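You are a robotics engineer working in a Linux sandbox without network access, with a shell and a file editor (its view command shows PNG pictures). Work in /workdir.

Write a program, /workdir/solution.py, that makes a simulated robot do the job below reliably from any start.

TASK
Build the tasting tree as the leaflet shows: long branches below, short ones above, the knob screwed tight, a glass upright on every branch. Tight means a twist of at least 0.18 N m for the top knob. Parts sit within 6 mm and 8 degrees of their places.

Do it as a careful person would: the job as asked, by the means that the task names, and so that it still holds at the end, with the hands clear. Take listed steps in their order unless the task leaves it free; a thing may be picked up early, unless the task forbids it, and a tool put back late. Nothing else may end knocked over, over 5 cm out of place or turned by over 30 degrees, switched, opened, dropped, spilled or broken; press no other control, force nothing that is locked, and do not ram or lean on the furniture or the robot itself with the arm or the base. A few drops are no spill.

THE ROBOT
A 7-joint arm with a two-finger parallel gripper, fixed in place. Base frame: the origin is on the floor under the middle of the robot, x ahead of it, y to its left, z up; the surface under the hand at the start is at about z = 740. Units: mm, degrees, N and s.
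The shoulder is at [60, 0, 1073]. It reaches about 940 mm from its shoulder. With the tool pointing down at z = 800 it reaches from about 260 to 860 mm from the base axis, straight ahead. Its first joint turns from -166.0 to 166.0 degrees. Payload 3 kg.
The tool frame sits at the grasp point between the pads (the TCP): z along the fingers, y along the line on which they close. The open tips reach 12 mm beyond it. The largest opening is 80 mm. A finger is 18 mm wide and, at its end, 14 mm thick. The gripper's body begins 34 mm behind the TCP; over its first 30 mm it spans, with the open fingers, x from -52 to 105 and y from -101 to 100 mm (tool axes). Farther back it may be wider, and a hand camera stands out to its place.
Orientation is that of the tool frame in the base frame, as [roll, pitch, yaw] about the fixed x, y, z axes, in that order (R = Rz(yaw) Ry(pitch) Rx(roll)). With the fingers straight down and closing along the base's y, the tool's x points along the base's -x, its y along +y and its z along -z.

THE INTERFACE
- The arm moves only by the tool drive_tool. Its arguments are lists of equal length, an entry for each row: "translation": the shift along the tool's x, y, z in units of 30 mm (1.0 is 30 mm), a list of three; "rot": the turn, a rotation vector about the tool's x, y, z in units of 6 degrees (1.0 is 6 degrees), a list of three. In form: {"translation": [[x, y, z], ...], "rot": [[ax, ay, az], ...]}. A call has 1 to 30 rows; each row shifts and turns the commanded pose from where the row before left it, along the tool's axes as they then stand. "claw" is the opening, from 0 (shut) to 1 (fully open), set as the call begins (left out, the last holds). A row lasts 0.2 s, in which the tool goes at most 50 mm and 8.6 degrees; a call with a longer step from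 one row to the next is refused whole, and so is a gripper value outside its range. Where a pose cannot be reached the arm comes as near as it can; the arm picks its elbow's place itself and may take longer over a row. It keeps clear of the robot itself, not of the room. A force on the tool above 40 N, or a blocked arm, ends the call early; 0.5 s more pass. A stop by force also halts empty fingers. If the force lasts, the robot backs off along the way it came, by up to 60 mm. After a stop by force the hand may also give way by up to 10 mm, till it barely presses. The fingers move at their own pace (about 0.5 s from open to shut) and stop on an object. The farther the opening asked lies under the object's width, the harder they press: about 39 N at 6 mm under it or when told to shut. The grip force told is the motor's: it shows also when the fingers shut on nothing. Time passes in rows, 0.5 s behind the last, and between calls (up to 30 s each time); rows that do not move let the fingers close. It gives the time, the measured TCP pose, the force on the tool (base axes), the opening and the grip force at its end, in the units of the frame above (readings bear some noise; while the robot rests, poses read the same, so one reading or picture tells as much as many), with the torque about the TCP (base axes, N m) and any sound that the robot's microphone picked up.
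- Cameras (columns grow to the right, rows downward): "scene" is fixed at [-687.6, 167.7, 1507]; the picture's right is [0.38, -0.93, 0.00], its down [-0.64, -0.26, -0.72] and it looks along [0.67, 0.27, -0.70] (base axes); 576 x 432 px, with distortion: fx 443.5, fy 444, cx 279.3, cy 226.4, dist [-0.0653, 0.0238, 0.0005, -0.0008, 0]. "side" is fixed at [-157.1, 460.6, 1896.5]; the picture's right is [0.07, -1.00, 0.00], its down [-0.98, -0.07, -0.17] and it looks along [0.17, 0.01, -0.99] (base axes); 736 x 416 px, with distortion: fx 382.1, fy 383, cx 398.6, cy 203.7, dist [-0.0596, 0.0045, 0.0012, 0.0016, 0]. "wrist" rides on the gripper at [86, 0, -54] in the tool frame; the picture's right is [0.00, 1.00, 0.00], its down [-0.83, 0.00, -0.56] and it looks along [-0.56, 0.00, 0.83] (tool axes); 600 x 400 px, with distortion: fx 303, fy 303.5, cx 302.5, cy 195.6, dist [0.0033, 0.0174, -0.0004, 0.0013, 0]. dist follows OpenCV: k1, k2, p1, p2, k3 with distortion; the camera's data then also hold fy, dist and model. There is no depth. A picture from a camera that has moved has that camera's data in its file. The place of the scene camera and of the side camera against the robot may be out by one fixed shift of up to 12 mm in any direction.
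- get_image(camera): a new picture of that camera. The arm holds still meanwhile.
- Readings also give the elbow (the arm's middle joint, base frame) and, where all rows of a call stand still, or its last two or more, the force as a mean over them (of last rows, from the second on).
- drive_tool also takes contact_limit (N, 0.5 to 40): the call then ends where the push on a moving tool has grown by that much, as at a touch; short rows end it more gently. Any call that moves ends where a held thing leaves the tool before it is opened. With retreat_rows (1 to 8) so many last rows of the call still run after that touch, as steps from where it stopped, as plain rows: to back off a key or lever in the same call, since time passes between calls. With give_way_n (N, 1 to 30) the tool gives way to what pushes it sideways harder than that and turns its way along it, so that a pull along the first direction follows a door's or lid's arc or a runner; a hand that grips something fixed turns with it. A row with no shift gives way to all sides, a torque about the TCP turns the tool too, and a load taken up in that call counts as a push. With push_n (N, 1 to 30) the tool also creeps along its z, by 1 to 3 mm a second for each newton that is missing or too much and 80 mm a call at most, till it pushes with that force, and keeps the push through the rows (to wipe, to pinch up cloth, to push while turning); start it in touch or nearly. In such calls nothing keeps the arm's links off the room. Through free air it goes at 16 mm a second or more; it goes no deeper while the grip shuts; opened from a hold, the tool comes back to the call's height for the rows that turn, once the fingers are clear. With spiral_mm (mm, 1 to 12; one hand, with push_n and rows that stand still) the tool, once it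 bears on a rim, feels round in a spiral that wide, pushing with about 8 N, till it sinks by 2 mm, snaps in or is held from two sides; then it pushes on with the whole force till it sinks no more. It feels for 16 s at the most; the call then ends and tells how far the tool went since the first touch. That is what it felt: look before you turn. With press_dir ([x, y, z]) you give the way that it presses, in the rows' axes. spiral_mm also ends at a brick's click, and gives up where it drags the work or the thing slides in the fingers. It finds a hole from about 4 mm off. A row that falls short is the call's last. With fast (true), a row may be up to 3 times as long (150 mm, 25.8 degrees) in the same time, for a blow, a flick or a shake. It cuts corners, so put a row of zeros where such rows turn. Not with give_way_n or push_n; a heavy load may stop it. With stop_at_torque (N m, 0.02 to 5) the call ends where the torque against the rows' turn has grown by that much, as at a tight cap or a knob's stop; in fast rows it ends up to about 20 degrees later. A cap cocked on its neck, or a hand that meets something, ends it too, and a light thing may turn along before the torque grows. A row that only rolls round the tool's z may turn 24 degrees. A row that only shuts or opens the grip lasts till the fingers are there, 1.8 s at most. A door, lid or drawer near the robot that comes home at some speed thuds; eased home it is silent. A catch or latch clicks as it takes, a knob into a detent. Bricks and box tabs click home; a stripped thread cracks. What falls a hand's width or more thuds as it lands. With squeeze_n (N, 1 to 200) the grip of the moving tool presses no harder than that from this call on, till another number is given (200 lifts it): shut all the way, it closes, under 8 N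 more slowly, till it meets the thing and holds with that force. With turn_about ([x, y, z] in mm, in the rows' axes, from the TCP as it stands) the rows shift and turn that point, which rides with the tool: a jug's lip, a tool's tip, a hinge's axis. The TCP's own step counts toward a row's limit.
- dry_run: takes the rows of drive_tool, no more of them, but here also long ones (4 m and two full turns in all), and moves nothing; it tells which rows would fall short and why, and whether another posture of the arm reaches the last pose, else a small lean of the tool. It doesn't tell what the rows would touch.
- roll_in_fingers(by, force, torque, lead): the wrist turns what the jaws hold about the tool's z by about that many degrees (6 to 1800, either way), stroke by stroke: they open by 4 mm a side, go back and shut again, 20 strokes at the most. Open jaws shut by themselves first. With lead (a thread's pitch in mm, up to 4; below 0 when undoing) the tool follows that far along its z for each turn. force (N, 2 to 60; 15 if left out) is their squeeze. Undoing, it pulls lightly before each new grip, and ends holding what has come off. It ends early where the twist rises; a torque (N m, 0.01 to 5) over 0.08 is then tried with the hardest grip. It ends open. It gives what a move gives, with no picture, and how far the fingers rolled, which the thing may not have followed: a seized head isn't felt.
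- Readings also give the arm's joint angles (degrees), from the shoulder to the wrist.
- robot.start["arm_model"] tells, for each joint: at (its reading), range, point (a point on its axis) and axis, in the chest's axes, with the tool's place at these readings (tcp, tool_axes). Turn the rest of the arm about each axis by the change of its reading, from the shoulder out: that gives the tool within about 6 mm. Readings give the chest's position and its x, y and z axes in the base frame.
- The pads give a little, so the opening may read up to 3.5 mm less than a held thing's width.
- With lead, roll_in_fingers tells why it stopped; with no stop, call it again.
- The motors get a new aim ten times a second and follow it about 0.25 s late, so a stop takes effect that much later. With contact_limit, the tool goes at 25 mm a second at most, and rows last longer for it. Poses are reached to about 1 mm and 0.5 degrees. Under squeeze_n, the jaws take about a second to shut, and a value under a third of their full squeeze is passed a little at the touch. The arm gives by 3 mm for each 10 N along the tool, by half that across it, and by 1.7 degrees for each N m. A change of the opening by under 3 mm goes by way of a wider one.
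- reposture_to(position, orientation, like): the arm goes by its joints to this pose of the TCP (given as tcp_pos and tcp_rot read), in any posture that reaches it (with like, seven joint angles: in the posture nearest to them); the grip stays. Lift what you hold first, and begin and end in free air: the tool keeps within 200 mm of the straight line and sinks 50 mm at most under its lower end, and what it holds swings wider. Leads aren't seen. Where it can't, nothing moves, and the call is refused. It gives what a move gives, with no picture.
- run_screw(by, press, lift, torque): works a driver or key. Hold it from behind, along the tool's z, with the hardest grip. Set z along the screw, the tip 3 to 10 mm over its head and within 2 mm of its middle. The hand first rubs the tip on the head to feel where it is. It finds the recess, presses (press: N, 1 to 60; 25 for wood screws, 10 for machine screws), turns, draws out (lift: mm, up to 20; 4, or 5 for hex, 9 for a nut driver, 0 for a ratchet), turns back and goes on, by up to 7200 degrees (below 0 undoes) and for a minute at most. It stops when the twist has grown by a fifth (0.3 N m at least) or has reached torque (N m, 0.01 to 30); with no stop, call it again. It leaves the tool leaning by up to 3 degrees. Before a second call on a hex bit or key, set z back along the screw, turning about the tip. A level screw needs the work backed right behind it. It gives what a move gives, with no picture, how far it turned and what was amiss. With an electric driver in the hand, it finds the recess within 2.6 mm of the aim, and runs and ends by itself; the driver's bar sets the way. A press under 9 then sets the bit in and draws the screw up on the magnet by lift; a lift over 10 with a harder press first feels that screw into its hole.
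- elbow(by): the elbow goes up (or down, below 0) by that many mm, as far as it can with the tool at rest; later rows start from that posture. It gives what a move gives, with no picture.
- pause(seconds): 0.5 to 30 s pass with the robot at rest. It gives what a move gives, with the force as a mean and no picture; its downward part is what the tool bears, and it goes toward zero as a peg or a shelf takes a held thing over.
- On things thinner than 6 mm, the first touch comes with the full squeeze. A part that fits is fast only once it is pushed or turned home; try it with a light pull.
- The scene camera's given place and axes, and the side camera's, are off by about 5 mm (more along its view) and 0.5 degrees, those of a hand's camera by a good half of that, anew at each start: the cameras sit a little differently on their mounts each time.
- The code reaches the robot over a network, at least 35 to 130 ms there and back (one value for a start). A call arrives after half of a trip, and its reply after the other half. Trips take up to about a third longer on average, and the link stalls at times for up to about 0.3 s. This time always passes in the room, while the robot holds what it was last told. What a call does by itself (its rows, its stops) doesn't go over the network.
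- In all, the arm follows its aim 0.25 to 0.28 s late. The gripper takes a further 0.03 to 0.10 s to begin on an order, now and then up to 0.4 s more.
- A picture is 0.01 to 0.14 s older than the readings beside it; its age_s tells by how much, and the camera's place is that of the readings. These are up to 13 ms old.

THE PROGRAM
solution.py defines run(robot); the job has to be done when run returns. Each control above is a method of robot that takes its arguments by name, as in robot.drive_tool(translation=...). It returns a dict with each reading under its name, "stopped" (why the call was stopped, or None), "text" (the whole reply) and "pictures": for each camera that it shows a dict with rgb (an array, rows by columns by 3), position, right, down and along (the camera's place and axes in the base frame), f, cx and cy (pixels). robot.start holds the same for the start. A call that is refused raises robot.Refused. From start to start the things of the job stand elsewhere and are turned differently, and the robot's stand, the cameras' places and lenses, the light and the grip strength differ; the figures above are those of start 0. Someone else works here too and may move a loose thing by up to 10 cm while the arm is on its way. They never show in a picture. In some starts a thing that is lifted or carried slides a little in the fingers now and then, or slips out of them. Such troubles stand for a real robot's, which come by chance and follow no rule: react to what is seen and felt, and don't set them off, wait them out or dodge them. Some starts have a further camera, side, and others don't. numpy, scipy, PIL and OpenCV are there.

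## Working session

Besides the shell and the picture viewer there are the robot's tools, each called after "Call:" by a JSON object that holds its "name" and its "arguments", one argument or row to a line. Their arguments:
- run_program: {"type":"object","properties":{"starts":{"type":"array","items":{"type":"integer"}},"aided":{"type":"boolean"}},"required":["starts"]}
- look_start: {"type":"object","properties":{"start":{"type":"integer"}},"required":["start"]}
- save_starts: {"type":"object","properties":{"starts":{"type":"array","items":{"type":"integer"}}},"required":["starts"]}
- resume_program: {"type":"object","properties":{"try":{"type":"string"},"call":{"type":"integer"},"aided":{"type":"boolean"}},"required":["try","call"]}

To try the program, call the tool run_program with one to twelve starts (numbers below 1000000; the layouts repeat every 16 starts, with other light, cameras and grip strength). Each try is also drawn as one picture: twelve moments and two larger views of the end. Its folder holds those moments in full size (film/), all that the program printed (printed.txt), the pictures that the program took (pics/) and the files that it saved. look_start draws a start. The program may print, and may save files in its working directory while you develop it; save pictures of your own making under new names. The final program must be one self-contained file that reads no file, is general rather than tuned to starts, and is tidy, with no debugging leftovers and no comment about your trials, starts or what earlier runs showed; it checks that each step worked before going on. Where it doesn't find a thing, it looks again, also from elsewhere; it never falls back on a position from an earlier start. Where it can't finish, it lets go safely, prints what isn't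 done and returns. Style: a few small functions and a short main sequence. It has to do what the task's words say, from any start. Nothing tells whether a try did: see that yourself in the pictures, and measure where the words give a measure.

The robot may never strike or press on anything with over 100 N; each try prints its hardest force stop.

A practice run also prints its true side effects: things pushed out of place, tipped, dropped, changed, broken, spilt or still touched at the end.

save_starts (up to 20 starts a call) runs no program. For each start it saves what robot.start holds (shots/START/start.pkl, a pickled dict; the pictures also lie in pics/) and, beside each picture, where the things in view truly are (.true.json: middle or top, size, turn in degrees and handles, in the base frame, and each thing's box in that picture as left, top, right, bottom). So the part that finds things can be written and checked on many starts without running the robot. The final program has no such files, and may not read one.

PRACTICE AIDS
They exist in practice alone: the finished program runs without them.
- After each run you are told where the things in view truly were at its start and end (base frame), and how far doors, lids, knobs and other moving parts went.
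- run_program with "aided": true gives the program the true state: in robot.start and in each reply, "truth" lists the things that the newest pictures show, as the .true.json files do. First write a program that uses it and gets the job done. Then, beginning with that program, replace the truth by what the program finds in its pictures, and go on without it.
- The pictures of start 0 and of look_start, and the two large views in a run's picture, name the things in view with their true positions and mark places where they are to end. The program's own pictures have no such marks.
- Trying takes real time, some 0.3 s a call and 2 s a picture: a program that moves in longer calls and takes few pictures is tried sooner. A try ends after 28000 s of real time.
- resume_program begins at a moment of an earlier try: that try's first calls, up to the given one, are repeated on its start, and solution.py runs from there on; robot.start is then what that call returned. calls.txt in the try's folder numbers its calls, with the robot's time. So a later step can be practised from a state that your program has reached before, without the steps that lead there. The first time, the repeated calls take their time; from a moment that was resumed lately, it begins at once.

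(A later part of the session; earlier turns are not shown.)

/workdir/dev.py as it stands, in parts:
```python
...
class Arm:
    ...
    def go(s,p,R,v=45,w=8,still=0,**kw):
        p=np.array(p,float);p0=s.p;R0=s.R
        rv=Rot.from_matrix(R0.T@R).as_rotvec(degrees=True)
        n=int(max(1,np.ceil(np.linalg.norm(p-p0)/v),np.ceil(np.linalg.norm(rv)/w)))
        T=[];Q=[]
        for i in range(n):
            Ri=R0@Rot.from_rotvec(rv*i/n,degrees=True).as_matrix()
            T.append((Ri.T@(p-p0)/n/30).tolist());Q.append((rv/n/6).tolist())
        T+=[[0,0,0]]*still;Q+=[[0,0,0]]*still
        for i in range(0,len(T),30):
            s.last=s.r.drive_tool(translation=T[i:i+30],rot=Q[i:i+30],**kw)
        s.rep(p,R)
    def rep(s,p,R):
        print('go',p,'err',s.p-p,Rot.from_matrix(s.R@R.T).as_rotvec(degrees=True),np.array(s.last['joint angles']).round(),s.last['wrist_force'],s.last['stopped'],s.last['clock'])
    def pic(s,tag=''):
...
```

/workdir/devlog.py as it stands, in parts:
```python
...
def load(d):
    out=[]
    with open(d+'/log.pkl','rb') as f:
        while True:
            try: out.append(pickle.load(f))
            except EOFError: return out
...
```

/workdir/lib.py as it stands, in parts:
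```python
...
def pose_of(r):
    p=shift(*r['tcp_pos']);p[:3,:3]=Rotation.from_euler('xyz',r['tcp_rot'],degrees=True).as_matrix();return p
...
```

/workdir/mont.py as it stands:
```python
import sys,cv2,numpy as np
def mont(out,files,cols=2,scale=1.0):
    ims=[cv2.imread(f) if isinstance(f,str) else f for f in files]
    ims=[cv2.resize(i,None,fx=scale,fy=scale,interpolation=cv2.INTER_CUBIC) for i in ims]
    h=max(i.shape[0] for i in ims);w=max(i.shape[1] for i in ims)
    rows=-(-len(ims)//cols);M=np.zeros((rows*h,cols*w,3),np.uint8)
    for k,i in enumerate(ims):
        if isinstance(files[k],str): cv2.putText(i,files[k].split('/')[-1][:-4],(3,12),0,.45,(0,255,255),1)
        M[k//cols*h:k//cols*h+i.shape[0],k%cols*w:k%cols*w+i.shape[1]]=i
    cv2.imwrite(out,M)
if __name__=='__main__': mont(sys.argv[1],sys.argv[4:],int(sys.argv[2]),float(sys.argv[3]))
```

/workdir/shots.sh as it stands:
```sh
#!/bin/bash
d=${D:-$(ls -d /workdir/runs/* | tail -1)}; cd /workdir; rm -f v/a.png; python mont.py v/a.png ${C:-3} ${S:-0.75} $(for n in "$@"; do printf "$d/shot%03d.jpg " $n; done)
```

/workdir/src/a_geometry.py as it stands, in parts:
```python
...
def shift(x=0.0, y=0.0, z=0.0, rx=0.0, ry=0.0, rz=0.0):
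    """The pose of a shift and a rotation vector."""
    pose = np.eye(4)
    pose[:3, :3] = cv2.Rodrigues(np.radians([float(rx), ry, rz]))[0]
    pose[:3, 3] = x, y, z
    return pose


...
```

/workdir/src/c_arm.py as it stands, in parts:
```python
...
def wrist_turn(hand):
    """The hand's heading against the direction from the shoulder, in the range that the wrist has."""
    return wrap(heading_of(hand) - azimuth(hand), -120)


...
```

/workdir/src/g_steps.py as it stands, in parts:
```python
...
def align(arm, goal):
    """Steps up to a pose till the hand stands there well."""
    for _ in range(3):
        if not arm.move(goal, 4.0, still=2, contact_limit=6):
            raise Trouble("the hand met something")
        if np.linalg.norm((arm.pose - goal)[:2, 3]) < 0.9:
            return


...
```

Call:
{"name": "run_program", "arguments": {
  "starts": [4],
  "aided": true
}}

```text
start 4: the program ran to its end; ended at 355 s after 161 calls; force stops 0; side effects: tr glass long was dropped, not set down; tr long was dropped, not set down; tr glass short was dropped, not set down; tr hub was dropped, not set down; tr glass short was dropped, not set down; picture: runs/023_start4/film.png
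truly, at the start (base frame, mm): tree foot middle [191.0, 512.0, 827.0], turned -179.0 degrees; trunk sleeve middle [55.0, 425.0, 775.0], turned -85.0 degrees; upper hub middle [331.0, 389.0, 752.0], turned 179.0 degrees; long branch middle [-260.0, 418.0, 755.0], turned 13.0 degrees; tasting glass middle [383.0, 564.0, 774.0], turned 139.0 degrees; long branch middle [-274.0, 512.0, 755.0], turned 172.0 degrees; tasting glass middle [514.0, 552.0, 774.0], turned -35.0 degrees; long branch middle [-355.0, 664.0, 755.0], turned 112.0 degrees; tasting glass middle [554.0, 738.0, 774.0], turned -82.0 degrees; long branch middle [-253.0, 668.0, 755.0], turned -74.0 degrees; tasting glass middle [-13.0, 735.0, 774.0], turned 10.0 degrees; short branch middle [-71.0, 411.0, 755.0], turned 171.0 degrees; tasting glass middle [462.0, 686.0, 774.0], turned -101.0 degrees; short branch middle [-20.0, 562.0, 755.0], turned -94.0 degrees; tasting glass middle [410.0, 463.0, 774.0], turned 158.0 degrees; short branch middle [-120.0, 507.0, 755.0], turned 156.0 degrees
truly, at the end (base frame, mm): tree foot middle [191.0, 512.0, 827.0], turned -179.0 degrees; trunk sleeve middle [429.0, 507.0, 751.0], turned -94.0 degrees; upper hub middle [474.0, 459.0, 752.0], turned 69.0 degrees; long branch middle [-323.0, 403.0, 755.0], turned 12.0 degrees; tasting glass middle [485.0, 549.0, 774.0], turned 139.0 degrees; long branch middle [-274.0, 512.0, 755.0], turned 172.0 degrees; tasting glass middle [584.0, 524.0, 774.0], turned -35.0 degrees; long branch middle [-355.0, 664.0, 755.0], turned 112.0 degrees; tasting glass middle [554.0, 738.0, 774.0], turned -82.0 degrees; long branch middle [-210.0, 690.0, 755.0], turned -3.0 degrees; tasting glass middle [-13.0, 735.0, 774.0],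 turned 10.0 degrees; short branch middle [-68.0, 456.0, 755.0], turned -128.0 degrees; tasting glass middle [676.0, 504.0, 762.0], turned -75.0 degrees; short branch middle [-38.0, 692.0, 755.0], turned -35.0 degrees; tasting glass middle [650.0, 428.0, 774.0], turned 128.0 degrees; short branch middle [-120.0, 507.0, 755.0], turned 156.0 degrees
.79/259
shut t 85.4 F [-0.03  0.04  0.12] w 7.5 [ 0.85 -0.45  1.02 -0.   -0.3  -0.01]  
long branch 200 thud [-310.27  663.63] [('long branch', [-355.0, 664.0, 755.0], 0), ('long branch', [-210.0, 690.0, 755.0], 0)]
short branch 200 failed Trouble('the short branch is out of reach')
  refit glass #5 [1.31 0.8  0.   0.   0.   0.  ] 0.78/128
shut t 117.5 F [-0.02  0.08 -0.02] w 49.5 [-0.79  0.12 -1.58 -0.    0.   -0.1 ]  
glass 90 None [540. 560.] [('tasting glass', [584.0, 524.0, 774.0], 0), ('tasting glass', [462.0, 686.0, 774.0], 0)]
  refit sleeve #7 [ 0.33  0.28  0.    0.    0.   -0.  ] 0.67/105
shut t 142.5 F [0.13 0.12 0.24] w 23.5 [-0.65  0.72 -0.58  0.2   0.2   0.1 ]  
sleeve 90 thud [460. 500.] [('trunk sleeve', [504.0, 465.0, 775.0], 0)]
  refit knob #9 [1.87 0.87 0.   0.   0.   0.  ] 0.69/76
knob 90 failed Trouble('the hand met something on its way to the knob')
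  refit short branch #10 [-1.67 -1.02  0.    0.    0.   -1.02] 0.77/216
shut t 182.3 F [-0.04  0.14  0.  ] w 7.6 [-0.66 -1.99 -0.28  0.04 -0.   -0.2 ]  
short branch 90 None [-131.48  729.91] [('long branch', [-210.0, 690.0, 755.0], 0), ('short branch', [-38.0, 692.0, 755.0], 0)]
  refit glass #12 [1.12 0.61 0.   0.   0.   0.  ] 0.78/128
shut t 209.5 F [ 0.02 -0.13 -0.13] w 51.2 [ 0.82 -1.26  0.12  0.1   0.1   0.2 ]  
glass 140 thud [440. 580.] [('tasting glass', [485.0, 549.0, 774.0], 0), ('tasting glass', [462.0, 686.0, 774.0], 0)]
  refit hub #14 [0.8  0.98 0.   0.   0.   0.02] 0.83/196
shut t 234.0 F [-0.09 -0.14  0.11] w 58.8 [-0.09  0.6  -0.98  0.    0.   -0.05]  
hub 200 thud [560. 480.] [('upper hub', [474.0, 459.0, 752.0], 0)]
  refit long branch #16 [-4.49 -1.45  0.    0.    0.   -0.45] -0.00/260
long branch 90 failed Trouble('the long branch is not where it was')
  refit glass #17 [1.17 0.64 0.   0.   0.   0.  ] 0.78/128
shut t 272.7 F [0.   0.08 0.02] w 49.9 [-0.54 -1.24  1.42 -0.2   0.2   0.  ]  
glass 200 thud [340. 680.] [('tasting glass', [462.0, 686.0, 774.0], 0)]
  refit short branch #19 [ 0.42 -0.08  0.    0.    0.   -0.25] 0.76/242
shut t 294.5 F [-0.1   0.01 -0.01] w 7.7 [-0.1  -0.83 -0.18 -0.    0.1   0.05]  
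short branch 200 thud [-99.8  466.09] [('short branch', [-68.0, 456.0, 755.0], 0), ('short branch', [-120.0, 507.0, 755.0], 0)]
  refit glass #21 [1.74 1.53 0.   0.   0.   0.  ] 0.74/129
shut t 322.7 F [ 0.01 -0.1   0.11] w 50.2 [ 2.14 -2.03 -1.78 -0.28 -0.2   0.1 ]  
glass 260 thud [440. 440.] [('tasting glass', [485.0, 549.0, 774.0], 0)]
CK e call 145 t 333.5
```

```bash
cd /workdir; for d in runs/022* runs/023*; do stat -c '%w %y' $d/log.pkl; grep -vE "^(CK|shut|  )" $d/printed.txt; done
```

```text
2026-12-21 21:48:00.498696702 +0000 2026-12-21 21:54:17.574696702 +0000
glass 50 None [640. 440.] [('tasting glass', [678.0, 390.0, 774.0], 0), ('tasting glass', [504.0, 492.0, 774.0], 0)]
long branch 200 thud [-157.46  434.92] [('long branch', [-148.0, 493.0, 755.0], 0), ('short branch', [-42.0, 420.0, 755.0], 0)]
short branch 200 failed Trouble('the short branch is not where it was')
glass 90 None [480. 440.] [('tasting glass', [524.0, 398.0, 774.0], 0)]
sleeve 90 None [560. 540.] [('trunk sleeve', [561.0, 458.0, 751.0], 90)]
knob 90 thud [380. 440.] []
short branch 90 failed Trouble('the short branch is not where it was')
glass 140 thud [480. 580.] [('tasting glass', [528.0, 545.0, 774.0], 0), ('tasting glass', [375.0, 551.0, 774.0], 0)]
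hub 200 thud [-100.  500.] [('upper hub', [-42.0, 518.0, 752.0], 0)]
long branch 90 thud [-217.46  554.92] [('long branch', [-148.0, 493.0, 755.0], 0), ('long branch', [-148.0, 640.0, 757.0], 2), ('short branch', [-87.0, 615.0, 755.0], 0)]
glass 200 thud [560. 460.] [('tasting glass', [528.0, 545.0, 774.0], 0), ('tasting glass', [678.0, 390.0, 774.0], 0), ('tasting glass', [524.0, 398.0, 774.0], 0)]
short branch 200 failed Trouble('the short branch is not where it was')
glass 260 thud [400. 520.] [('tasting glass', [282.0, 568.0, 774.0], 0), ('tasting glass', [528.0, 545.0, 774.0], 0), ('tasting glass', [449.0, 488.0, 774.0], 0)]
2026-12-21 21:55:04.978696702 +0000 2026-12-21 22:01:27.630696702 +0000
glass 50 None [640. 440.] [('tasting glass', [650.0, 428.0, 774.0], 0)]
long branch 200 thud [-310.27  663.63] [('long branch', [-355.0, 664.0, 755.0], 0), ('long branch', [-210.0, 690.0, 755.0], 0)]
short branch 200 failed Trouble('the short branch is out of reach')
glass 90 None [540. 560.] [('tasting glass', [584.0, 524.0, 774.0], 0), ('tasting glass', [462.0, 686.0, 774.0], 0)]
sleeve 90 thud [460. 500.] [('trunk sleeve', [504.0, 465.0, 775.0], 0)]
knob 90 failed Trouble('the hand met something on its way to the knob')
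short branch 90 None [-131.48  729.91] [('long branch', [-210.0, 690.0, 755.0], 0), ('short branch', [-38.0, 692.0, 755.0], 0)]
glass 140 thud [440. 580.] [('tasting glass', [485.0, 549.0, 774.0], 0), ('tasting glass', [462.0, 686.0, 774.0], 0)]
hub 200 thud [560. 480.] [('upper hub', [474.0, 459.0, 752.0], 0)]
long branch 90 failed Trouble('the long branch is not where it was')
glass 200 thud [340. 680.] [('tasting glass', [462.0, 686.0, 774.0], 0)]
short branch 200 thud [-99.8  466.09] [('short branch', [-68.0, 456.0, 755.0], 0), ('short branch', [-120.0, 507.0, 755.0], 0)]
glass 260 thud [440. 440.] [('tasting glass', [485.0, 549.0, 774.0], 0)]
```

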